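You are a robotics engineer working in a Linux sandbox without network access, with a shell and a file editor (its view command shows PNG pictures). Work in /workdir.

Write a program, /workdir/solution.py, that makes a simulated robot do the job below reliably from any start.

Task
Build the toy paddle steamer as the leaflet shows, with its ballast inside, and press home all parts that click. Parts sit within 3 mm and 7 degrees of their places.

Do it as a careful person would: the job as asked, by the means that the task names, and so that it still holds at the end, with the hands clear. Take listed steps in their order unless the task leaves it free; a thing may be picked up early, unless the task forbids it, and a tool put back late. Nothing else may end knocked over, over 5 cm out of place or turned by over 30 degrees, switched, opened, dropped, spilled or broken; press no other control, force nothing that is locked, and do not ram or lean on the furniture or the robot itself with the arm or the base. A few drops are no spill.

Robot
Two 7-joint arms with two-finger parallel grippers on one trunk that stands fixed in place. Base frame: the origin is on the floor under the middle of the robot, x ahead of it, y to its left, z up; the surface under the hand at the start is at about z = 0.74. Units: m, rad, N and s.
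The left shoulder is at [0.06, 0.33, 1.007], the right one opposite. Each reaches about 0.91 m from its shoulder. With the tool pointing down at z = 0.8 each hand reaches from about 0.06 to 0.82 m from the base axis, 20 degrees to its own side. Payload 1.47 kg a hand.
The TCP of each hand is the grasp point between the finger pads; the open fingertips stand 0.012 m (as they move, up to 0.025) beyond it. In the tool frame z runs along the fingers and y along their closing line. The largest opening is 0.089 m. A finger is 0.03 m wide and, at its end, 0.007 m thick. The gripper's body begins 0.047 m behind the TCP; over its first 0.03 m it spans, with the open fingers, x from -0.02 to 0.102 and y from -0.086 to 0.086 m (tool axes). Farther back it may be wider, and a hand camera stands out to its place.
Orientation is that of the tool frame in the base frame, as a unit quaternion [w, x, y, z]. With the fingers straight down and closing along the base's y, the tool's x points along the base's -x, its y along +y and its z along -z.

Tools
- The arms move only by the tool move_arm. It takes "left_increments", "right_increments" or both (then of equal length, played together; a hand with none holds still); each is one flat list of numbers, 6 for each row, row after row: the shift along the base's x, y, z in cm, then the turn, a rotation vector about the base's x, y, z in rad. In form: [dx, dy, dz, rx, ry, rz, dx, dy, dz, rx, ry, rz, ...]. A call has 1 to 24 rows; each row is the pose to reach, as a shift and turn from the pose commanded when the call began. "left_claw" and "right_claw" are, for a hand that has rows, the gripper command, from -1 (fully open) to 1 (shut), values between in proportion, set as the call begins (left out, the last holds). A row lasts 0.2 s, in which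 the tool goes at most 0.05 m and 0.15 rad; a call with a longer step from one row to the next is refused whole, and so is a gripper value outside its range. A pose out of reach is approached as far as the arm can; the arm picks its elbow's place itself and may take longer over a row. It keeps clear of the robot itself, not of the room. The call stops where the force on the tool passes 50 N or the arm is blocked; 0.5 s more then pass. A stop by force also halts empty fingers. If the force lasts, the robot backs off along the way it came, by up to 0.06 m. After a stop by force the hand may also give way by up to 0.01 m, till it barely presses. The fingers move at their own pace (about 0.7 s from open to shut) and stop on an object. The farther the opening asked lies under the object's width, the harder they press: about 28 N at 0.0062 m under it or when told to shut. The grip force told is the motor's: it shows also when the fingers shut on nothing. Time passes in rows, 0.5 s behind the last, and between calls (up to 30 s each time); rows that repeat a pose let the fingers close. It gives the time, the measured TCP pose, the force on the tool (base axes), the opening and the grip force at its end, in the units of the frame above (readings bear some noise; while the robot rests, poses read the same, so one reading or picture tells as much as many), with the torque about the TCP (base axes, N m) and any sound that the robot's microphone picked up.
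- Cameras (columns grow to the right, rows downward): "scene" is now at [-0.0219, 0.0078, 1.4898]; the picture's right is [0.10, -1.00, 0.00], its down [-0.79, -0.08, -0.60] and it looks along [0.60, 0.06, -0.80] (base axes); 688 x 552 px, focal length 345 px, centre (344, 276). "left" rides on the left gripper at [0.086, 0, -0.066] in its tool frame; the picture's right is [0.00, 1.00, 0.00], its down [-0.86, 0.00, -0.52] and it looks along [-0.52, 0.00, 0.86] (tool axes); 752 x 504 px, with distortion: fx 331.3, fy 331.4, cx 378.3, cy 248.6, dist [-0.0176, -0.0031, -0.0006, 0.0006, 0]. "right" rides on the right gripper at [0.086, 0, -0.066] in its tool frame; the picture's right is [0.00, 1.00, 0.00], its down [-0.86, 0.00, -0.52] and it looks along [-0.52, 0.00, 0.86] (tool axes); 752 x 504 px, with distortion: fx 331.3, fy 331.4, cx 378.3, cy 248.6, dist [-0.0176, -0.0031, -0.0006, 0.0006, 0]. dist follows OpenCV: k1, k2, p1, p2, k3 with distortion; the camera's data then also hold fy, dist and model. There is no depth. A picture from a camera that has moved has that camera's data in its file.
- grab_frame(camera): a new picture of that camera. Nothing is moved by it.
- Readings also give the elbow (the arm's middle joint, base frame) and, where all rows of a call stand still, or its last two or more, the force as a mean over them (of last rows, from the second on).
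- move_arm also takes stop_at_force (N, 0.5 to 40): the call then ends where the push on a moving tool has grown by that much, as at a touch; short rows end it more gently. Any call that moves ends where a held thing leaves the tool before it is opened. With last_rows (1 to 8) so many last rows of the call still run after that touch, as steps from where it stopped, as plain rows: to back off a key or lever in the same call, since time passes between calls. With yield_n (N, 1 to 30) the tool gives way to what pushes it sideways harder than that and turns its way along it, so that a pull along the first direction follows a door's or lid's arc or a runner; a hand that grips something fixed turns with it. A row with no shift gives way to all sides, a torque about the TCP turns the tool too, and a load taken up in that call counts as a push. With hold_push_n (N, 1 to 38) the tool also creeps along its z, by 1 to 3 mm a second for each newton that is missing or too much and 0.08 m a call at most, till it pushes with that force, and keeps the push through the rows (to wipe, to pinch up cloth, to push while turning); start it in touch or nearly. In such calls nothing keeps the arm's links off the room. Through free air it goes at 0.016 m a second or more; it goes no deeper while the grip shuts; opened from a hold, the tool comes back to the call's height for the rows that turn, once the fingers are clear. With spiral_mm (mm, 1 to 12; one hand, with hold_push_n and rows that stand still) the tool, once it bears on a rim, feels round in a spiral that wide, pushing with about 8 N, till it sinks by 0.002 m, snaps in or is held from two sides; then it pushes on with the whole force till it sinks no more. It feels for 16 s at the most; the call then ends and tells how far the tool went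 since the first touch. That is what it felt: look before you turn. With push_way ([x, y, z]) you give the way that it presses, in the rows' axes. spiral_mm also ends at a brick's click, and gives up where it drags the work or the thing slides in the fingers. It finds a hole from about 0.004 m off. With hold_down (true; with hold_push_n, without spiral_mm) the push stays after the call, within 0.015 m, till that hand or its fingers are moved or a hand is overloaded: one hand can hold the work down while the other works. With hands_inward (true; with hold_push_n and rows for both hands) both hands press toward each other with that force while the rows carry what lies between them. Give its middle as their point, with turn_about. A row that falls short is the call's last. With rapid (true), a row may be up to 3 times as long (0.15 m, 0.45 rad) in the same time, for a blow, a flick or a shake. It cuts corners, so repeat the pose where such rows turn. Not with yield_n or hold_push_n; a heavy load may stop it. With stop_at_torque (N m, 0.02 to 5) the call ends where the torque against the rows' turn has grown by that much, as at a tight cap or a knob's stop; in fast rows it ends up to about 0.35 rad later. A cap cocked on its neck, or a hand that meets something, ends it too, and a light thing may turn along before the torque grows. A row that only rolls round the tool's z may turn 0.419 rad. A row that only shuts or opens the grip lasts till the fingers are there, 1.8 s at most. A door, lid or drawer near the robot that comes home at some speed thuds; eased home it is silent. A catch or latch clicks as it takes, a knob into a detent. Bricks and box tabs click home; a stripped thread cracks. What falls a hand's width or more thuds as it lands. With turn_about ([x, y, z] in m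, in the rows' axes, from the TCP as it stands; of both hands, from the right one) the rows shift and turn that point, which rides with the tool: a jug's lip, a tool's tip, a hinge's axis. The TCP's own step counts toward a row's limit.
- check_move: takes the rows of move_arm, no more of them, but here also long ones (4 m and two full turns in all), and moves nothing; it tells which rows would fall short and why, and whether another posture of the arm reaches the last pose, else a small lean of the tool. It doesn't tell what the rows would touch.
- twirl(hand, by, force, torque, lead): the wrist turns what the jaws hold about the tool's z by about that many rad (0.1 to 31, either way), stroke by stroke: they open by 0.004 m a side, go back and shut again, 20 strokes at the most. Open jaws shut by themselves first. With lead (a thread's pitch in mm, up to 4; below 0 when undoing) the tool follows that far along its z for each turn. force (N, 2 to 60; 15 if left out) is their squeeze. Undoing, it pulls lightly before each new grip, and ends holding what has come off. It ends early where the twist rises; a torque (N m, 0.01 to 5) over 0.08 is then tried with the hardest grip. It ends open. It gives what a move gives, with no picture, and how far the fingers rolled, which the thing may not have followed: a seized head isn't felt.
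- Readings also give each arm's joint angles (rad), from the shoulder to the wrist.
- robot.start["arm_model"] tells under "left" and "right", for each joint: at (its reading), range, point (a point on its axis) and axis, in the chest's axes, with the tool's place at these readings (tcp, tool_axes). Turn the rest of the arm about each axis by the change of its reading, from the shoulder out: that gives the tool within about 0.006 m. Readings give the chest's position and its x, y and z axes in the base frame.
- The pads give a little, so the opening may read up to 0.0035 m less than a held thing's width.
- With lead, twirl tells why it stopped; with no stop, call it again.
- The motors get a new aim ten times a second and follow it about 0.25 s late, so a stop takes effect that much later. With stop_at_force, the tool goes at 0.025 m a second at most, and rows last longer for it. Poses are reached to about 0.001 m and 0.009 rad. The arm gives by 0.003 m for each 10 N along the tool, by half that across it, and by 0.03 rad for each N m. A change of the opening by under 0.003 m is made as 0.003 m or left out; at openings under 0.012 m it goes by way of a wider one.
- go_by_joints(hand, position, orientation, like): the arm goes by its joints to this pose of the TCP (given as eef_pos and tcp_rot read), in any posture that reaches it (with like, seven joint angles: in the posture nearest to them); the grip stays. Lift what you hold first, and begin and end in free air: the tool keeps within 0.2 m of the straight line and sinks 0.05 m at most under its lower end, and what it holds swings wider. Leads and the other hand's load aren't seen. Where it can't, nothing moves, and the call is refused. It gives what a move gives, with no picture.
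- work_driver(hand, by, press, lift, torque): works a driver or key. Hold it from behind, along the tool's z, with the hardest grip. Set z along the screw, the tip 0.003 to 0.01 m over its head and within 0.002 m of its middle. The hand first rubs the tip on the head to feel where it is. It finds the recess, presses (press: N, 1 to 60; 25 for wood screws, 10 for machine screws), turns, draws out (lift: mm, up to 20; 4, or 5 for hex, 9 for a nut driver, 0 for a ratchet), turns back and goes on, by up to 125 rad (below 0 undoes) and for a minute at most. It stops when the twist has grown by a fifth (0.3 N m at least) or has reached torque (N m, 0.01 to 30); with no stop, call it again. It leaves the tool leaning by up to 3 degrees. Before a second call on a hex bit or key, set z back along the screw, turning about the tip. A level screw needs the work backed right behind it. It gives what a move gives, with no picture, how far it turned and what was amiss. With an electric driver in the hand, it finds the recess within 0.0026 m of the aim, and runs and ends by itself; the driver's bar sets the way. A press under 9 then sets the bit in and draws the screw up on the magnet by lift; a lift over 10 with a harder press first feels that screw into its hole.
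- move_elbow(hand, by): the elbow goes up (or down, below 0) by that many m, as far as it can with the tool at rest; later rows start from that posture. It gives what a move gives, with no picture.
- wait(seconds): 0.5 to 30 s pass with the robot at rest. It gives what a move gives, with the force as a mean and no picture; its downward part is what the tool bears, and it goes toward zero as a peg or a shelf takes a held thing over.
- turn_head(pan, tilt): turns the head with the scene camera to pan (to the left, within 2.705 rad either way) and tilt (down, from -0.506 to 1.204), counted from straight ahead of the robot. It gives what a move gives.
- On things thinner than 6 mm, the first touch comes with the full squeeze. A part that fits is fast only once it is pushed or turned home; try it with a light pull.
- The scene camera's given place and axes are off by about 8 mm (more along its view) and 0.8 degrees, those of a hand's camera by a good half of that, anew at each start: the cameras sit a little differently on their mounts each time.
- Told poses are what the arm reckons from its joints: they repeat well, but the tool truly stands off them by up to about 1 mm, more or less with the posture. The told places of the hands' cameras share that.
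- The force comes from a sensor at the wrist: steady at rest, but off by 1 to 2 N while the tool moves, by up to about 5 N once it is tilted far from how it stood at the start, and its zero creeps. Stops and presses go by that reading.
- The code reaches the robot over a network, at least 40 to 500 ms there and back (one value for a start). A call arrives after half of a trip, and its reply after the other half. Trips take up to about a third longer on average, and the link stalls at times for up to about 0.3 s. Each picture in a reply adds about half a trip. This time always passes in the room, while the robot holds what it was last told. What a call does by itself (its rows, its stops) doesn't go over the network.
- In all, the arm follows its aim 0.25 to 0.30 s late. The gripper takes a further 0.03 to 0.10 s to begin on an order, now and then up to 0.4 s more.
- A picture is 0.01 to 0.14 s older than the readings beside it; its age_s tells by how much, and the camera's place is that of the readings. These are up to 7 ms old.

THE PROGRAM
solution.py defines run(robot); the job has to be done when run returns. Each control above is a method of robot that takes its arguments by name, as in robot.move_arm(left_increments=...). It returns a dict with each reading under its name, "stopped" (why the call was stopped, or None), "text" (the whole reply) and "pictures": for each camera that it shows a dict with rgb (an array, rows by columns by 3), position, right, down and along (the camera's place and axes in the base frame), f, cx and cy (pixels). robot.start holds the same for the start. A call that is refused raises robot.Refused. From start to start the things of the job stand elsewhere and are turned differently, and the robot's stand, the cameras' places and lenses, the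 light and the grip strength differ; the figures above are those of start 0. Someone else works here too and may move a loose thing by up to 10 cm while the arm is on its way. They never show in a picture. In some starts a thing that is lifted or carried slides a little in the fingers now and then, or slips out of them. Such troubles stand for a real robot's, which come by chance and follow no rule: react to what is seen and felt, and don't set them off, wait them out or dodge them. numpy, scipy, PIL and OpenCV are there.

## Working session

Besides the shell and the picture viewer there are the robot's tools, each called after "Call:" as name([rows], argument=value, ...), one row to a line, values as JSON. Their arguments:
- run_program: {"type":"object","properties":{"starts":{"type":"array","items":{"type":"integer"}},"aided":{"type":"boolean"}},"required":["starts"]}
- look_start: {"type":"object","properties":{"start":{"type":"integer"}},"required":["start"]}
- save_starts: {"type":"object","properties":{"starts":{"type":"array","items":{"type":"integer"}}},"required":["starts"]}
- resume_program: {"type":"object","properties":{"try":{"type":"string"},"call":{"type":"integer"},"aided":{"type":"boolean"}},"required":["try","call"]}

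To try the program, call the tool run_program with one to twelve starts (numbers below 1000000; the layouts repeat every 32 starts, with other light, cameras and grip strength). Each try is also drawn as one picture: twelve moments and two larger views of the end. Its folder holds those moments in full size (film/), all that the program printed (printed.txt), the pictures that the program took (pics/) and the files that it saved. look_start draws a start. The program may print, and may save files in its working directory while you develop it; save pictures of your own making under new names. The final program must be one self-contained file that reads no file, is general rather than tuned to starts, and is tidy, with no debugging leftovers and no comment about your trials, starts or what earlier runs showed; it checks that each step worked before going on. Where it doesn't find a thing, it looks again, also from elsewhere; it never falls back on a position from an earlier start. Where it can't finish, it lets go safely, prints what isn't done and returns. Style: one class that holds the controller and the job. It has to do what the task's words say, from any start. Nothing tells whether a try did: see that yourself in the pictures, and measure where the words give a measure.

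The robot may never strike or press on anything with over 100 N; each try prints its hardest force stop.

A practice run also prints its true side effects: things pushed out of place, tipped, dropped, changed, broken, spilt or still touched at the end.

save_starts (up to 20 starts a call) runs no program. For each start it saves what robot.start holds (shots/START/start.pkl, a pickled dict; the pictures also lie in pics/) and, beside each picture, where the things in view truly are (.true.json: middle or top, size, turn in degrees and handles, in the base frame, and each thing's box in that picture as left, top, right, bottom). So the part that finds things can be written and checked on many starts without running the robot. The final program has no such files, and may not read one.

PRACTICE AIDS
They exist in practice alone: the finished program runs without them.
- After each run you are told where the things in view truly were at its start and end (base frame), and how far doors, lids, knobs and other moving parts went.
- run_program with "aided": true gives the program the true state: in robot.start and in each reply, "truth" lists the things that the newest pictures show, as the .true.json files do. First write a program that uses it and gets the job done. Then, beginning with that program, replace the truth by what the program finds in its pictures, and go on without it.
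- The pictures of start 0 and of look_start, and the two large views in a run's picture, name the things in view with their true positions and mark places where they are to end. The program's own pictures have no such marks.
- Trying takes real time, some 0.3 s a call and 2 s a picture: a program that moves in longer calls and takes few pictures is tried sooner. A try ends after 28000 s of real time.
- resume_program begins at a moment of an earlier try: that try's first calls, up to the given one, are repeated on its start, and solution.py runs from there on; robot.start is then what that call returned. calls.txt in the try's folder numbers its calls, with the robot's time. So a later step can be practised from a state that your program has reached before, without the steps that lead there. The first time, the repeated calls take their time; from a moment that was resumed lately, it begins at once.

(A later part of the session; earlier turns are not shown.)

```bash
cd /workdir && sed -n 1,380p src/h_job.py
```

```text
# ---------------------------------------------------------------- the job

def joint(name, kind, base, place, overlap, press=None):
    """A part's seat: where it is on its base, and how far the two overlap there. For a part that clicks, press
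    tells where the fingertips bear on it: their height, how far forward, their opening and their turn."""
    return Record(name=name, kind=kind, base=base, seat=shift(*place), overlap=overlap, press=press)


# The leaflet's steps after the hull, in their order.
STEPS = [
    [joint("ballast", "ballast", "hull", (-16, 0, 3), 7)],
    [joint("paddle wheel", "wheel", "hull", (-140, 0, 29.7), 13)],
    [joint("main deck", "deck", "hull", (0, 0, 28.3), 7, (22, -18, 20, 0))],
    [joint("long cabin", "cabin", "main deck", (-46.2, 0, 10.2), 12, (30, 0, 44, 0.52))],
    [joint("sun deck", "sun deck", "long cabin", (0, 0, 22.2), 8, (12, 0, 26, 0))],
    [joint("aft funnel", "funnel", "sun deck", (-37, 0, 12), 12, (46, 0, 0, 0)),
     joint("fore funnel", "funnel", "sun deck", (-8, 0, 12), 12, (46, 0, 0, 0))],
    [joint("aft band", "band", "aft funnel", (0, 0, 26.1), 20),
     joint("fore band", "band", "fore funnel", (0, 0, 26.1), 20)],
    [joint("wheelhouse", "wheelhouse", "sun deck", (31, 0, 12), 8, (26, 0, 24, 0.45))],
    [joint("roof", "roof", "wheelhouse", (0, 0, 20), 6, (15, 0, 0, 0))],
    [joint("life ring", "ring", "main deck", (75.8, 0, 10), 16)],
    [joint("port barrel", "barrel", "main deck", (36, 18, 10), 9, (22, 0, 0, 0)),
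     joint("starboard barrel", "barrel", "main deck", (36, -18, 10), 9, (22, 0, 0, 0))],
    [joint("mast", "mast", "main deck", (75.8, 0, 10.5), 15.5)],
    [joint("mast lamp", "lamp", "mast", (0, 0, 63.7), 10.3, (18, 0, 0, 0))],
]
JOINTS = sum(STEPS, [])
# Views of the table for the left hand, mirrored for the right: x, y, distance, lean, roll.
SURVEY = [(420, 420, 330, 0.1, 0), (690, 440, 320, 0.55, 0), (720, 120, 320, 0.62, 0),
          (600, 40, 300, 0.25, 1.6), (450, 80, 330, 0.1, 0), (600, 40, 300, 0.3, -1.6)]
SECOND_SURVEY = [(450, 380, 280, 0.1, 1.2), (680, 380, 280, 0.5, -1.0), (760, 150, 260, 0.7, 0.6), (480, 130, 280, 0.1, -1.2)]
CAMERA_SPREAD = (5, 5, 5, 0.007, 0.007, 0.007, 0.006, 1.5, 1.5, 0.001)
EASY_REACH = 700
LIGHT_PUSH, PUSH_IN_GRIP, PUSH_BY_TIPS = 6, 25, 47
MOST_CARRIES, MOST_PRESSES, MOST_SETBACKS = 8, 4, 6


def home(hand):
    place = np.array([480, 470 * SIDES[hand], 1030])
    return tool_pose(place, heading(place - shoulder(hand)))


def nearer_hand(point):
    return min(SIDES, key=lambda hand: norm(point - shoulder(hand)))


def steps_between(start, end, length, turn=0.13):
    step = offset(end, start)
    count = int(max(norm(step[:3]) / length, norm(step[3:]) / turn)) + 1
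    return [nudged(start, step * k / count) for k in range(1, count + 1)]


def rows_along(poses):
    """The path through the poses in rows that the arm takes at an even pace."""
    fine = [poses[0]] + [pose for start, end in zip(poses, poses[1:]) for pose in steps_between(start, end, 4, 0.015)]
    steps = np.array([offset(end, start) for start, end in zip(fine, fine[1:])])
    laps = np.cumsum(np.maximum(norm(steps[:, :3], axis=1) / 32, norm(steps[:, 3:], axis=1) / 0.12)).astype(int)
    return [fine[i + 1] for i in np.flatnonzero(np.diff(laps))] + [poses[-1]]


@cache
def finger_shape(opening):
    return shape(finger_pieces(opening))


def seat_poses(kind, seat):
    """All the poses in which a part is right in its seat."""
    rolls = rad([0, 15, -15, 30, -30]) if kind == "wheel" else [0]
    return [pose @ spin(EY, roll) for pose in likenesses(kind, seat) for roll in rolls]


def best_fit(kind, pose, views, others, guesses):
    """Fits a part from several guesses: an origin, a step from the pose in its axes, a spread and a doubt.
    Gives the fit that agrees best, less its doubt."""
    found = []
    for origin, step, spread, doubt in guesses:
        part = new_thing(kind, origin @ nudged(np.eye(4), np.array(step, float)) @ inv(origin) @ pose)
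        reaches = (6, 4, 3, 2, 1.5, 1.5) if doubt else (4, 3, 2, 1.5, 1.5)
        part.score = agreement(fit(views, [freedom([part], origin, spread)], others, reaches))
        found.append((part.score - doubt, part))
    return max(found, key=lambda entry: entry[0])[1]


class Shipwright:
    """Works the robot and builds the boat. A step that goes wrong raises RuntimeError and is begun afresh."""

    def __init__(self, robot):
        self.robot, self.clicked = robot, False
        self.note(robot.start)
        self.aim = dict(self.tool)
        self.errors = {hand: np.zeros(10) for hand in SIDES}
        self.table, self.fixtures, self.loose, self.boat = None, [], [], {}
        self.stocked, self.adrift, self.fast, self.presses = False, False, set(), Counter()
        self.held, self.focus, self.venture, self.shunned = None, None, None, []

    # ------------------------------------------------------------ moving

    def note(self, reply):
        self.reply = reply
        self.tool = {hand: frame(1000 * np.array(reply[f"{hand}_eef_pos"]),
                                 Rotation.from_quat(np.roll(reply[f"{hand}_tcp_rot"], -1)).as_matrix())
                     for hand in SIDES}
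        self.opening = {hand: 1000 * reply[f"{hand}_opening"] for hand in SIDES}
        self.force = {hand: np.array(reply[f"{hand}_force"]) for hand in SIDES}
        self.touched = bool(reply.get("stopped")) and "held thing" not in reply["stopped"]
        self.clicked |= any(sound in str(reply.get("heard")) for sound in ("snap", "click"))

    def follow(self, hand, poses, opening=None, pressing=False, **options):
        """Sends the tool through the poses, one a row. Tells whether it got to the last."""
        if opening is not None:
            options[f"{hand}_claw"] = float(np.clip(1 - 2 * opening / FULL_OPENING, -1, 1))
        for first in range(0, len(poses), 21):
            batch = poses[first:first + 21]
            rows = np.array([offset(pose, self.aim[hand]) for pose in batch]) * (0.1, 0.1, 0.1, 1, 1, 1)
            self.note(self.robot.move_arm(**{f"{hand}_increments": rows.ravel().tolist()}, **options))
            miss = offset(self.tool[hand], batch[-1])
            astray = self.reply["stopped"] or not pressing and (norm(miss[:3]) > 2 or norm(miss[3:]) > 0.03)
            if astray or "now the measured" in self.reply["text"]:
                self.aim[hand] = self.tool[hand]
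            else:
                self.aim[hand] = nudged(batch[-1], 0.25 * miss * (not pressing))
            self.check_hold()
            if astray:
                return False
        return True

    def check_hold(self):
        held = self.held
        if held and self.opening[held.hand] < held.grip.width - 4.5:
            self.focus = apply(self.tool[held.hand] @ held.in_tool, held.part.shape.middle)
            self.held, self.venture = None, None
            self.give_up_on(held.part, f"the {held.part.kind} has slipped out of the fingers")

    def slide(self, hand, target, pace=30.0, **options):
        """Goes straight to the target, pace mm a row, unless it touches something. Tells whether it got there."""
        for _ in range(3):
            arrived = self.follow(hand, steps_between(self.aim[hand], target, pace), **options)
            if arrived or self.touched:
                break
        return arrived

    def grip(self, hand, opening):
        if self.held or abs(self.opening[hand] - opening) > 1:
            self.follow(hand, [self.aim[hand]] * 2, opening)

    def things(self, *without):
        """All that is known on the table. With the hull goes what it carries."""
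        afloat = any(other is self.boat.get("hull") for other in without if other)
        return [thing for thing in (*self.fixtures, *self.loose, *(() if afloat else self.boat.values()))
                if not any(thing is other for other in without)]

    def forget(self, part):
        self.loose = [other for other in self.loose if other is not part]

    def bulk(self, hand):
        """Points on the hand and on what it holds, in the tool's frame."""
        load = [apply(self.held.in_tool, part_points(self.held.part.kind))] if self.held else []
        return np.vstack([finger_points(2 * round(self.opening[hand] / 2)), BODY_POINTS, *load])

    def ground(self):
        return terrain(self.things(self.held and self.held.part))

    def pass_over(self, hand, target):
        """Goes toward the target, over everything that is in the way; a load is kept low. Tells whether it got there."""
        path = np.array(route(hand, self.aim[hand], target))
        points = np.concatenate([placed(path, self.bulk(hand)), links(hand, path)], 1)
        least = path[:, 2, 3].copy()
        if self.held:
            least[1:-1] = 0
        room = headroom(np.maximum(self.ground().coarse, TABLE + 16), points)
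        needed = np.maximum(least, maximum_filter(path[:, 2, 3] + 16 - room, 3))
        heights = np.minimum(np.maximum.accumulate(needed), np.maximum.accumulate(needed[::-1])[::-1])
        high = [shift(z=height - pose[2, 3]) @ pose for height, pose in zip(heights, path)]
        return self.follow(hand, rows_along([path[0], high[0]]) + rows_along(high) + rows_along([high[-1], target]))

    def travel(self, hand, target):
        """Goes to the target; if the arm gets into a posture that does not reach it, by way of its rest."""
        for attempt in range(4):
            if self.pass_over(hand, target):
                return
            if self.touched:
                break
            if attempt == 1:
                self.rest(hand)
        raise RuntimeError(f"the {hand} arm did not get where it was sent")

    def rest(self, hand):
        """Takes the hand out of the way and sets its elbow upright."""
        target = home(hand)
        for _ in range(3):
            if norm(offset(self.tool[hand], target)) > 30:
                self.pass_over(hand, target)
        if norm(offset(self.tool[hand], target)) > 150:
            raise RuntimeError(f"the {hand} arm does not come back")
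        joints = posture(hand, target).joints
        if abs(self.reply[f"{hand}_joint angles"] - joints).max() > 0.25:
            turn = np.roll(Rotation.from_matrix(target[:3, :3]).as_quat(), 1)
            self.note(self.robot.go_by_joints(hand=hand, position=(target[:3, 3] / 1000).tolist(),
                                              orientation=turn.tolist(), like=joints.tolist()))
            self.aim[hand] = self.tool[hand]
            self.check_hold()

    def rest_both(self):
        for hand in sorted(SIDES, key=lambda hand: self.tool[hand][2, 3]):
            self.rest(hand)

    # ------------------------------------------------------------ looking

    def look(self, hand):
        picture = self.robot.grab_frame(camera=hand)["pictures"][hand]
        fingers = Record(shape=finger_shape(round(self.opening[hand])), pose=self.tool[hand])
        view = new_view(picture, self.errors[hand], [fingers])
        view.hand, view.tool = hand, self.tool[hand]
        return view

    def survey(self, plan):
        views = []
        for hand, side in SIDES.items():
            self.rest_both()
            self.grip(hand, FULL_OPENING)
            for x, y, distance, lean, roll in plan:
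                self.travel(hand, viewing_pose(hand, np.array([x, side * y, TABLE]), distance, lean, side * roll))
                views.append(self.look(hand))
        return views

    def viewpoints(self, hand, point, distance, rolls):
        """Poses from which the hand's camera looks at the point, and what each costs; the first rolls are the best."""
        choices = list(product((0, 30, 60, 100), np.arange(0, 0.9, 0.1), rolls))
        poses = np.array([viewing_pose(hand, point, distance + more, lean, roll) for more, lean, roll in choices])
        cost = awkwardness(hand, shift(z=-15) @ poses, FULL_OPENING, 0, terrain(self.things(), self.table))
        return poses, cost + [0.03 * more + 0.3 * lean + abs(roll - rolls[0]) for more, lean, roll in choices]

    def look_from(self, hand, poses, costs):
        """A picture from the best of the poses, if any is within reach."""
        if costs.min() == np.inf:
            return []
        self.grip(hand, FULL_OPENING)
        self.travel(hand, poses[costs.argmin()])
        return [self.look(hand)]

    def look_round(self, point, distance, hand=None, sides=(1, 0, -1)):
        """Pictures of the point from several sides."""
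        hand = hand or nearer_hand(point)
        self.rest_both()
        return sum((self.look_from(hand, *self.viewpoints(hand, point, distance, (1.3 * side, 0.7 * side)))
                    for side in sides), [])

    def calibrate(self, views, things, reaches):
        """Fits the things and the cameras' errors to the views together."""
        cameras = {hand: freedom([view for view in views if view.hand == hand], None, CAMERA_SPREAD) for hand in SIDES}
        for hand, camera in cameras.items():
            camera.step = self.errors[hand]
        fit(views, [play(thing) for thing in things], things, reaches, cameras.values())
        self.errors = {hand: camera.step for hand, camera in cameras.items()}

    def missing(self):
        counts = {kind: KINDS[kind].count - sum(thing.kind == kind for thing in self.things()) for kind in KINDS}
        return {kind: count for kind, count in counts.items() if count > 0}

    def take_stock(self):
        """Finds the table, the leaflet and all parts, and learns how the cameras sit."""
        views, hulls, self.loose = [], [], []
        for plan in (SURVEY, SECOND_SURVEY):
            if not hulls:
                views += self.survey(plan)
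                self.table, leaflet = find_table(views)
                reddest = sorted(views, key=lambda view: -tinted(view, "red").sum())[:5]
                hulls = distinct(sum((find("hull", [view], self.table, [leaflet], 1, 0.35) for view in reddest), []))
        if not hulls:
            raise RuntimeError("the hull is not to be seen")
        hull = max(hulls, key=lambda hull: hull.evidence)
        self.fixtures, self.boat["hull"], hull.aboard = [leaflet], hull, np.eye(4)
        self.calibrate(views, [hull], (16, 16, 12, 9, 6, 4, 2.5))
        self.spot(views)
        self.calibrate(views, [hull, *self.loose], (8, 6, 4, 4, 2.5, 1.5))
        for hand in SIDES:
            views += self.look_round(middle_of(hull), 160, hand, (1, -1))
        self.calibrate(views, [hull, *self.loose], (8, 6, 4, 2.5, 2.5, 1.5, 1.5, 1.5))
        self.table, self.fixtures[0] = find_table(views)
        self.loose = []
        self.spot(views)
        self.stocked = True
        self.search(views)

    def tell_ends(self, part, views):
        """Settles which end of the part is its foot, by its marks."""
        evidence = mark_evidence(part, views, self.things(part))
        part.doubtful = abs(evidence) < 0.15
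        if evidence < -0.05 * part.pose[2, 2]:
            part.pose = plainest(part.kind, turned_over(part))

    def look_at_marks(self, part):
        hand, facing = nearer_hand(middle_of(part)), (part.pose @ MARKS[part.kind][0][0])[:3, 2]
        self.rest_both()
        poses, costs = self.viewpoints(hand, middle_of(part), 170, (0, 0.5, -0.5, 1, -1, 1.5, -1.5))
        views = self.look_from(hand, poses, costs - 10 * abs(poses[:, :3, :3] @ CAMERA_WAY @ facing))
        if (self.refit(part, views) or 0) > 0.45:
            self.tell_ends(part, views)
        part.doubtful = False

    def admit(self, part, views):
        """Adds a part that was found to the loose ones."""
        if part.kind in MARKS:
            self.tell_ends(part, views)
        if in_holder(part.kind, part.pose):
            self.fixtures[1:] = [new_thing("holder", shift(*part.pose[:2, 3], TABLE))]
        self.loose.append(part)

    def spot(self, views):
        """Adds the missing parts that the views show on the table."""
        self.fixtures[1:] = []
        for kind, count in self.missing().items():
            for part in find(kind, views, self.table, self.things(), count):
                self.admit(part, views)

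    def refit(self, part, views):
        """Fits a part that should still be where it was. Gives how well it does, or None if the views hardly show it."""
        seen = new_thing(part.kind, part.pose, perched=part.perched)
        views, others = nearest_views(views, middle_of(part), 3), self.things(part)
        matches = fit(views, [play(seen, 3, 0.5)], others, (9, 6, 4, 2.5, 1.5, 1.5))
        if edge_count(matches) < 0.05 * len(part.shape.core):
            return None
        rate(seen, matches, views, others)
        if seen.score > 0.45:
            part.pose, part.score = seen.pose if part.perched else settled(part.kind, seen.pose), seen.score
        return seen.score

    def fit_boat(self, views, centre):
        """Fits the boat as a whole. Gives how well it agrees with the views, or None if they hardly show it."""
        hull = self.boat["hull"]
        level = shift(*hull.pose[:2, 3], TABLE) @ spin(EZ, heading(hull.pose[:3, 0]))
        seen = [new_thing(part.kind, level @ part.aboard) for part in self.boat.values()]
        whole = freedom([part for part in seen if part.kind != "wheel"], shift(*centre), (5, 5, 0.7, 0.003, 0.003, 0.05))
        matches = fit(views, [whole], seen + self.things(hull, self.held and self.held.part), (12, 8, 5, 3, 2, 1.5))
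        if edge_count(matches) < 60:
            return None
        if agreement(matches) > 0.45:
            self.moor_at(seen[0].pose)
        return agreement(matches)

    def moor_at(self, pose):
        """Notes that the hull, with all it carries, is at this pose."""
        for part in self.boat.values():
            part.pose = pose @ part.aboard

    def recognise(self, views):
        """Brings what is known of the table into line with the views."""
        hull = self.boat["hull"]
        score = self.fit_boat(views, middle_of(hull))
        if score is None and self.adrift or score is not None and score < 0.68:
            body = shape(sum((moved(part.aboard, part.shape.pieces) for part in self.boat.values() if part.kind != "wheel"), []))
            fits = [(score or 0, hull.pose)]
            for found in find("hull", views, self.table, self.fixtures, 1, 0.3, body):
                self.moor_at(found.pose)
                fits.append((self.fit_boat(views, middle_of(hull)) or 0, hull.pose))
            score, pose = max(fits, key=lambda entry: entry[0])
            self.moor_at(pose)
        self.adrift = self.adrift if score is None else score < 0.45
        for part in self.loose:
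            near = [view for view in views if norm(view.pose[:3, 3] - middle_of(part)) < 450]
            if (score := self.refit(part, near)) is not None and score < 0.35:
                self.forget(part)

    def examine(self, kind, point):
        """Looks closely at a point where a missing part may be."""
        views, known = self.look_round(point, 190 + SHAPES[kind].extent / 2), self.things()
        found = [part for part in locate(kind, point[:2], views, known) if fits_among(part, known)]
        if len(views) > 1 and not any(part.score > 0.78 for part in found):
            found += [part for part in locate_perched(kind, point, views, known) if fits_among(part, known)]
        for part in distinct(found)[:1]:
            if part.score > 0.45:
                self.admit(part, views)

    def search(self, views):
        """Looks for what is missing: closely where the views hint at it, then over the whole table."""
        tried = []
        for plan in (SURVEY, SECOND_SURVEY, None):
```

```bash
cd /workdir && sed -n 380,720p src/h_job.py
```

```text
        for plan in (SURVEY, SECOND_SURVEY, None):
            for kind, count in {} if self.adrift else self.missing().items():
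                points = [middle_of(part) for part in find(kind, views, self.table, self.things(), count, 0.55)]
                for point in points + glimpses(kind, views, self.table, self.things(), 3):
                    if kind in self.missing() and all(other != kind or norm(point - place) > 15 for other, place in tried):
                        tried.append((kind, point))
                        self.examine(kind, point)
            if plan and (self.adrift or self.missing()):
                views = self.survey(plan)
                self.recognise(views)
        if self.adrift:
            raise RuntimeError("the boat is not to be seen")

    def sits(self, step, views):
        """Whether the views show the part in its seat."""
        part = self.boat[step.name]
        self.fit_boat(views, part.pose[:3, 3])
        origin, free = frame(middle_of(part), part.pose[:3, :3]), part.kind == "wheel"
        guesses = [(origin, (0, 0, 0, 0, phase, 0), (0.5, 0.5, 0.7, 0.015, 0.1 if free else 0.015, 0.015), 0)
                   for phase in (rad(np.arange(-30, 30, 10)) if free else (0,))]
        guesses += [(origin, (x, y, z, 0, 0, 0), (2, 2, 2, 0.08, 0.3 if free else 0.08, 0.05), 0.12)
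                    for x, y, z in product((-1.5, 1.5), (-1.5, 1.5), (3, 7))]
        seen = best_fit(part.kind, part.pose, views, self.things(part), guesses)
        axis = 1 if free else 2
        return (seen.score > 0.4 and norm(middle_of(seen) - middle_of(part)) < 2.5
                and seen.pose[:3, axis] @ part.pose[:3, axis] > np.cos(rad(6))
                and mark_evidence(seen, views, self.things(part)) > -0.2)

    def verify(self, step):
        """Looks closely whether a part is in its seat. If it is not, it counts as missing."""
        self.focus = middle_of(self.boat[step.name])
        if not self.sits(step, self.look_round(self.focus, 170)):
            del self.boat[step.name], self.presses[step.name]
            raise RuntimeError(f"the {step.name} is not in its seat")

    # ------------------------------------------------------------ handling

    def pick(self, way):
        """Takes the part up. Tells whether it did: one that turns out to lie the other way round needs a new plan."""
        hand, grip, part = way.hand, way.grip, way.part
        self.focus, self.venture = middle_of(part), part.pose @ way.likeness @ grip.tool
        rise = (part.pose @ way.likeness)[:3, :3] @ grip.rise
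        self.rest_both()
        self.grip(hand, grip.width + 2 * grip.gap)
        self.travel(hand, shift(*50 * rise) @ self.venture)
        view = self.look(hand)
        score = self.fit_boat([view], middle_of(part)) if part.kind == "hull" else self.refit(part, [view])
        if (score or 0) < 0.45:
            self.give_up_on(part, f"the {part.kind} is not where it was")
        if mark_evidence(part, [view], self.things(part)) < -0.15:
            self.tell_ends(part, [view])
            return False
        grasp = part.pose @ way.likeness @ grip.tool
        top = min((apply(part.pose, part.shape.corners) @ rise).max(), grasp[:3, 3] @ rise + 15)
        tips = (apply(grasp, finger_points(2 * round(self.opening[hand] / 2))) @ rise).min()
        self.slide(hand, shift(*max(0, top + 8 - tips) * rise) @ grasp)
        if not self.slide(hand, grasp, 3, stop_at_force=6) and norm(offset(self.tool[hand], grasp)) > 2:
            self.give_up_on(part, f"the fingers met something over the {part.kind}")
        self.grip(hand, 0)
        if not -4 < self.opening[hand] - grip.width < 2:
            self.give_up_on(part, f"the fingers missed the {part.kind}")
        ideal = inv(grip.tool)
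        in_tool = nudged(ideal, offset(inv(self.tool[hand]) @ part.pose @ way.likeness, ideal) * (1, 0, 1, 0, 1, 0))
        haven = (way.goal, way.rest) if part.perched else (part.pose @ way.likeness, rest_of(part))
        self.held = Record(hand=hand, part=part, grip=grip, in_tool=in_tool, down=-grasp[2, :3], haven=haven)
        self.slide(hand, shift(z=20) @ self.aim[hand], 5)
        return True

    def give_up_on(self, part, reason):
        """Ends the step, and has the part looked for anew."""
        self.forget(part)
        self.adrift = part.kind == "hull"
        raise RuntimeError(reason)

    def fit_held(self, views):
        """Finds how the part lies in the fingers, where it may have slid downward or, less likely, swung."""
        held = self.held
        riding = [Record(**vars(view)) for view in views]
        for view in riding:
            view.pose, view.screens = inv(view.tool) @ view.pose, [Record(shape=view.screens[0].shape, pose=np.eye(4))]
        pads = shift(z=tip_depth(held.grip.width) - 6)
        downs = np.linspace(*(np.arctan2(down[0], down[2]) for down in (held.down, -self.tool[held.hand][2, :3])), 3)
        guesses = [(pads, np.zeros(6), (0.7, 0.5, 0.5, 0.006, 0.012, 0.006), 0)]
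        guesses += [(pads @ spin(EY, down), (0, 0, z, 0, 0, 0), (0.6, 0.5, 2, 0.006, 0.012, 0.006), 0.08)
                    for down, z in product(np.unique(downs.round(1)), (2, 4, 6, 9, 12))]
        guesses += [(pads, (0, 0, z, 0, swing, 0), (1, 0.5, 1.5, 0.006, 0.1, 0.006), 0.22)
                    for z, swing in product((0, 4), (0, -0.12, 0.12, -0.25, 0.25))]
        held.in_tool = best_fit(held.part.kind, held.in_tool, riding, [], guesses).pose
        for view in views:
            view.screens.append(new_thing(held.part.kind, view.tool @ held.in_tool))

    def release(self):
        """Opens the fingers a little and lifts them clear."""
        held, self.held = self.held, None
        self.grip(held.hand, held.grip.width + 2 * held.grip.leaving_gap)
        self.slide(held.hand, shift(z=45) @ self.aim[held.hand], 8)

    def set_down(self, goal, rest):
        held = self.held
        hand, part = held.hand, held.part
        self.focus, self.venture = apply(goal, part.shape.middle), goal @ held.grip.tool
        self.travel(hand, shift(z=20) @ goal @ inv(held.in_tool))
        self.fit_held([self.look(hand)])
        target = goal @ inv(held.in_tool)
        self.slide(hand, shift(z=15 if in_holder(part.kind, goal) else 7) @ target)
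        self.slide(hand, shift(z=-3) @ target, 0.8, stop_at_force=3)
        part.pose = settled(part.kind, goal if rest in KINDS[part.kind].rests else goal @ inv(tipped(rest)))
        part.perched = False
        if part.kind == "hull":
            self.moor_at(part.pose)
        self.release()

    def drag(self, part):
        """Draws a part that cannot be gripped into the open, with the shut fingertips on top of it."""
        others = self.things(part)
        way = plan_drag(part, terrain(others, self.table, self.shunned), room_left(self.table, others))
        self.focus = middle_of(part)
        if way:
            hand, self.venture = way.hand, way.pose
            self.rest_both()
            self.grip(hand, 0)
            self.travel(hand, shift(z=20) @ way.pose)
            self.slide(hand, shift(z=4) @ way.pose)
            self.slide(hand, shift(z=-4) @ way.pose, 0.8, stop_at_force=2)
            self.slide(hand, shift(*way.move - EZ) @ self.tool[hand], 3, stop_at_force=12)
            self.slide(hand, shift(z=40) @ self.aim[hand], 4)
        self.give_up_on(part, f"the {part.kind} cannot be gripped where it lies")

    def sight(self, step, in_base):
        """Looks at the held part and at its seat from both sides. Gives the tool's pose that seats it."""
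        held, base = self.held, self.boat[step.base]
        hand, ground, views = held.hand, self.ground(), []
        target = shift(z=step.overlap + 12) @ base.pose @ in_base @ inv(held.in_tool)
        reach = np.ptp(apply(held.in_tool, held.part.shape.corners)[:, 1]) / 2 + 14
        for side in (1, -1):
            pose = within_reach(hand, shift(*(side * reach * unit(target[:3, 1] * (1, 1, 0)))) @ target)
            lift = max(0, 16 - headroom(ground.coarse, placed(pose, self.bulk(hand)))[0])
            self.travel(hand, within_reach(hand, shift(z=lift) @ pose))
            views.append(self.look(hand))
        self.fit_held(views)
        if (self.fit_boat(views, base.pose[:3, 3]) or 0) < 0.45:
            self.adrift = True
            raise RuntimeError("the boat is not where it was")
        near = new_thing(base.kind, base.pose)
        fit(views, [freedom([near], near.pose, (0.4, 0.4, 0.3, 0.002, 0.002, 0.005))], self.things(held.part, base)
            if base.kind != "hull" else [], (2.5, 1.5, 1.5))
        return near.pose @ in_base @ inv(held.in_tool)

    def probe(self, mouth):
        """Tries light touches round the pose at which the held part meets its seat, till the part enters.
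        Gives the shift at which it did, or none."""
        for aside in np.r_[[np.zeros(3)], 0.8 * circle(6), 1.5 * circle(8)]:
            self.slide(self.held.hand, shift(*aside) @ shift(z=1) @ mouth)
            if self.slide(self.held.hand, shift(*aside) @ shift(z=-5) @ mouth, 0.5, stop_at_force=2.5):
                return shift(*aside)
        return np.eye(4)

    def insert(self, step, in_base):
        """Lowers the held part into its seat, feeling round for it if need be. Gives the tool's pose with the part home."""
        hand, free = self.held.hand, step.kind == "wheel"
        for attempt in range(3):
            target = self.sight(step, in_base)
            self.travel(hand, shift(z=step.overlap + 4) @ target)
            self.aim[hand] = self.tool[hand]
            self.slide(hand, shift(z=step.overlap + 3) @ target)
            # The ring is so low that a firm push on its rim would swing it in the fingers.
            gentle = step.kind == "ring" and attempt < 2
            if gentle:
                target = self.probe(shift(z=step.overlap) @ target) @ target
            if not gentle or not self.touched:
                self.slide(hand, shift(z=0.5 if free else -2.5) @ target, 1.2, stop_at_force=4)
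            if self.tool[hand][2, 3] - target[2, 3] > 2.4 and not free and not gentle:
                self.follow(hand, [self.aim[hand]] * 2, hold_push_n=10, spiral_mm=3, push_way=[0, 0, -1])
                self.aim[hand] = self.tool[hand]
                self.slide(hand, shift(z=-4) @ self.tool[hand], 1, stop_at_force=2)
            if self.clicked or self.tool[hand][2, 3] - target[2, 3] < 3.5:
                return target
            self.slide(hand, shift(z=step.overlap + 4) @ self.aim[hand], 4)
        raise RuntimeError(f"the {step.name} does not go into its seat")

    def push(self, hand, force, lowest):
        """Pushes straight down, harder step by step, till the part clicks, and eases off again."""
        zero, felt = self.force[hand], np.zeros(3)
        for _ in range(20):
            if self.clicked or felt[2] > force or self.tool[hand][2, 3] < lowest:
                break
            deeper = shift(*0.3 * felt[:2], -min(3.5, 0.5 + (force - felt[2]) / 2)) @ self.aim[hand]
            if not self.follow(hand, [deeper] * 2, pressing=True):
                break
            felt = self.force[hand] - zero
        self.slide(hand, self.tool[hand], 8)

    def press(self, step):
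        """Presses a part home with the fingertips."""
        part, (height, forward, opening, turn) = self.boat[step.name], step.press
        self.presses[step.name] += 1
        tips = shift(forward, 0, height + tip_depth(opening)) @ spin(EX, PI)
        poses = np.array([likeness @ tips @ spin(EZ, angle) for likeness in likenesses(part.kind, part.pose)
                          for angle in (turn, -turn, PI + turn, PI - turn)])
        ground = terrain(self.things(), self.table, self.shunned)
        costs = {hand: awkwardness(hand, shift(z=1.5) @ poses, opening, 0, ground)
                 + norm(poses - self.tool[hand], axis=(1, 2)) / 500 for hand in SIDES}
        hand = min(SIDES, key=lambda hand: costs[hand].min())
        if costs[hand].min() == np.inf:
            raise RuntimeError(f"there is no way to press the {step.name}")
        self.focus, self.venture, self.clicked = middle_of(part), poses[costs[hand].argmin()], False
        on_part = inv(part.pose) @ self.venture
        self.rest(next(other for other in SIDES if other != hand))
        self.travel(hand, shift(z=35) @ self.venture)
        self.grip(hand, opening)
        if not self.sits(step, [self.look(hand)]):
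            self.verify(step)
            self.rest_both()
            self.grip(hand, opening)
        target = part.pose @ on_part
        self.travel(hand, shift(z=8) @ target)
        self.slide(hand, shift(z=-2) @ target, 1.2, stop_at_force=4)
        self.push(hand, PUSH_BY_TIPS, target[2, 3] - 3)
        self.slide(hand, shift(z=35) @ self.aim[hand], 8)
        if not self.clicked:
            raise RuntimeError(f"the {step.name} does not click")
        self.fast.add(step.name)

    def seat(self, step, goal):
        held, base = self.held, self.boat[step.base]
        hand, part = held.hand, held.part
        self.focus, self.venture, self.clicked = goal[:3, 3], goal @ held.grip.tool, False
        target = self.insert(step, inv(base.pose) @ goal)
        if step.kind != "wheel":
            self.push(hand, PUSH_IN_GRIP if step.press else LIGHT_PUSH, target[2, 3] - 2)
        self.forget(part)
        part.pose, part.aboard, self.boat[step.name] = base.pose @ step.seat, base.aboard @ step.seat, part
        if step.press and self.clicked:
            self.fast.add(step.name)
        self.release()
        if not step.press and not self.sits(step, [self.look(hand)]):
            self.verify(step)

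    # ------------------------------------------------------------ the steps

    def plan(self, choices):
        """The easiest way to bring a loose part nearer to one of these seats."""
        ways = []
        for step, part in product(choices, self.loose):
            if part.kind == step.kind:
                seats, others = seat_poses(step.kind, self.boat[step.base].pose @ step.seat), self.things(part)
                way = plan_carry(part, seats, terrain(others, self.table, self.shunned), room_left(self.table, others))
                if way:
                    way.step = step
                    ways.append(way)
        return min(ways, key=lambda way: way.cost, default=None)

    def fetch_boat(self):
        """Brings the boat nearer if an end of it is hard to reach, while it is low enough to be gripped."""
        hull = self.boat["hull"]
        if remoteness(hull.pose) > EASY_REACH and "long cabin" not in self.boat:
            others = self.things(hull)
            ground = terrain(others, self.table, self.shunned)
            way = easiest_carry(hull, [berths(hull, room_left(self.table, others))], ground)
            if way and self.pick(way):
                self.set_down(way.goal, UPRIGHT)

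    def advance(self, choices):
        """Takes a part to one of these seats, or to a place where it can be gripped better."""
        self.fetch_boat()
        parts = [part for part in self.loose if part.kind == choices[0].kind]
        if not parts:
            raise RuntimeError(f"the {choices[0].name} is not to be seen")
        for part in parts:
            if part.doubtful:
                self.look_at_marks(part)
        way = self.plan(choices)
        if not way:
            self.drag(parts[0])
        if self.pick(way):
            self.seat(way.step, way.goal) if way.rest == SEATED else self.set_down(way.goal, way.rest)

    def unpressed(self):
        return [step for step in JOINTS if step.press and step.name in self.boat and step.name not in self.fast]

    def work(self):
        """Does the leaflet's steps that are left, and at the end looks at the parts that only lie in their seats."""
        for choices in STEPS:
            for _ in range(MOST_CARRIES):
                for step in self.unpressed():
                    if self.presses[step.name] < MOST_PRESSES:
                        self.press(step)
                left = [step for step in choices if step.name not in self.boat]
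                if not left:
                    break
                self.advance(left)
            else:
                raise RuntimeError(f"the {left[0].name} takes too many new grips")
        views = self.look_round(apply(self.boat["hull"].pose, (-25, 0, 60)), 230)
        for step in JOINTS:
            if not step.press and step.kind not in ("ballast", "mast") and not self.sits(step, views):
                self.verify(step)

    def let_go(self):
        """Sets down what is held and takes the hands away."""
        if self.held:
            self.slide(self.held.hand, shift(z=25) @ self.aim[self.held.hand], 5)
            self.set_down(*self.held.haven)
        for hand in SIDES:
            if self.tool[hand][2, 3] < TABLE + 180:
                self.grip(hand, min(FULL_OPENING, self.opening[hand] + 6))
                self.slide(hand, shift(z=50) @ self.aim[hand], 8)
        self.rest_both()

    def recover(self):
        """Looks afresh round the place of a mishap, and finds again whatever has moved."""
        views = self.look_round(np.r_[self.focus[:2], TABLE + 20], 260) if self.focus is not None else []
        self.recognise(views)
        self.search(views)

    def build(self):
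        setbacks, most_built = 0, 0
        while setbacks < MOST_SETBACKS:
            try:
                self.let_go()
                self.recover() if self.stocked else self.take_stock()
                self.work()
                break
            except (RuntimeError, self.robot.Refused) as trouble:
                print(f"Setback: {trouble}.")
                self.shunned, self.venture = self.shunned + [self.venture] * (self.venture is not None), None
                built = len(self.boat) + len(self.fast)
                setbacks, most_built = 1 if built > most_built else setbacks + 1, max(built, most_built)
        for _ in range(3):
            try:
                self.let_go()
                break
            except (RuntimeError, self.robot.Refused) as trouble:
                print(f"While letting go: {trouble}.")
        undone = [f"the {step.name} is not fitted" for step in JOINTS if step.name not in self.boat]
        undone += [f"the {step.name} is not pressed home" for step in self.unpressed()]
        print("Not done: " + "; ".join(undone) + "." if undone else "The paddle steamer is built.")


def run(robot):
    Shipwright(robot).build()
```

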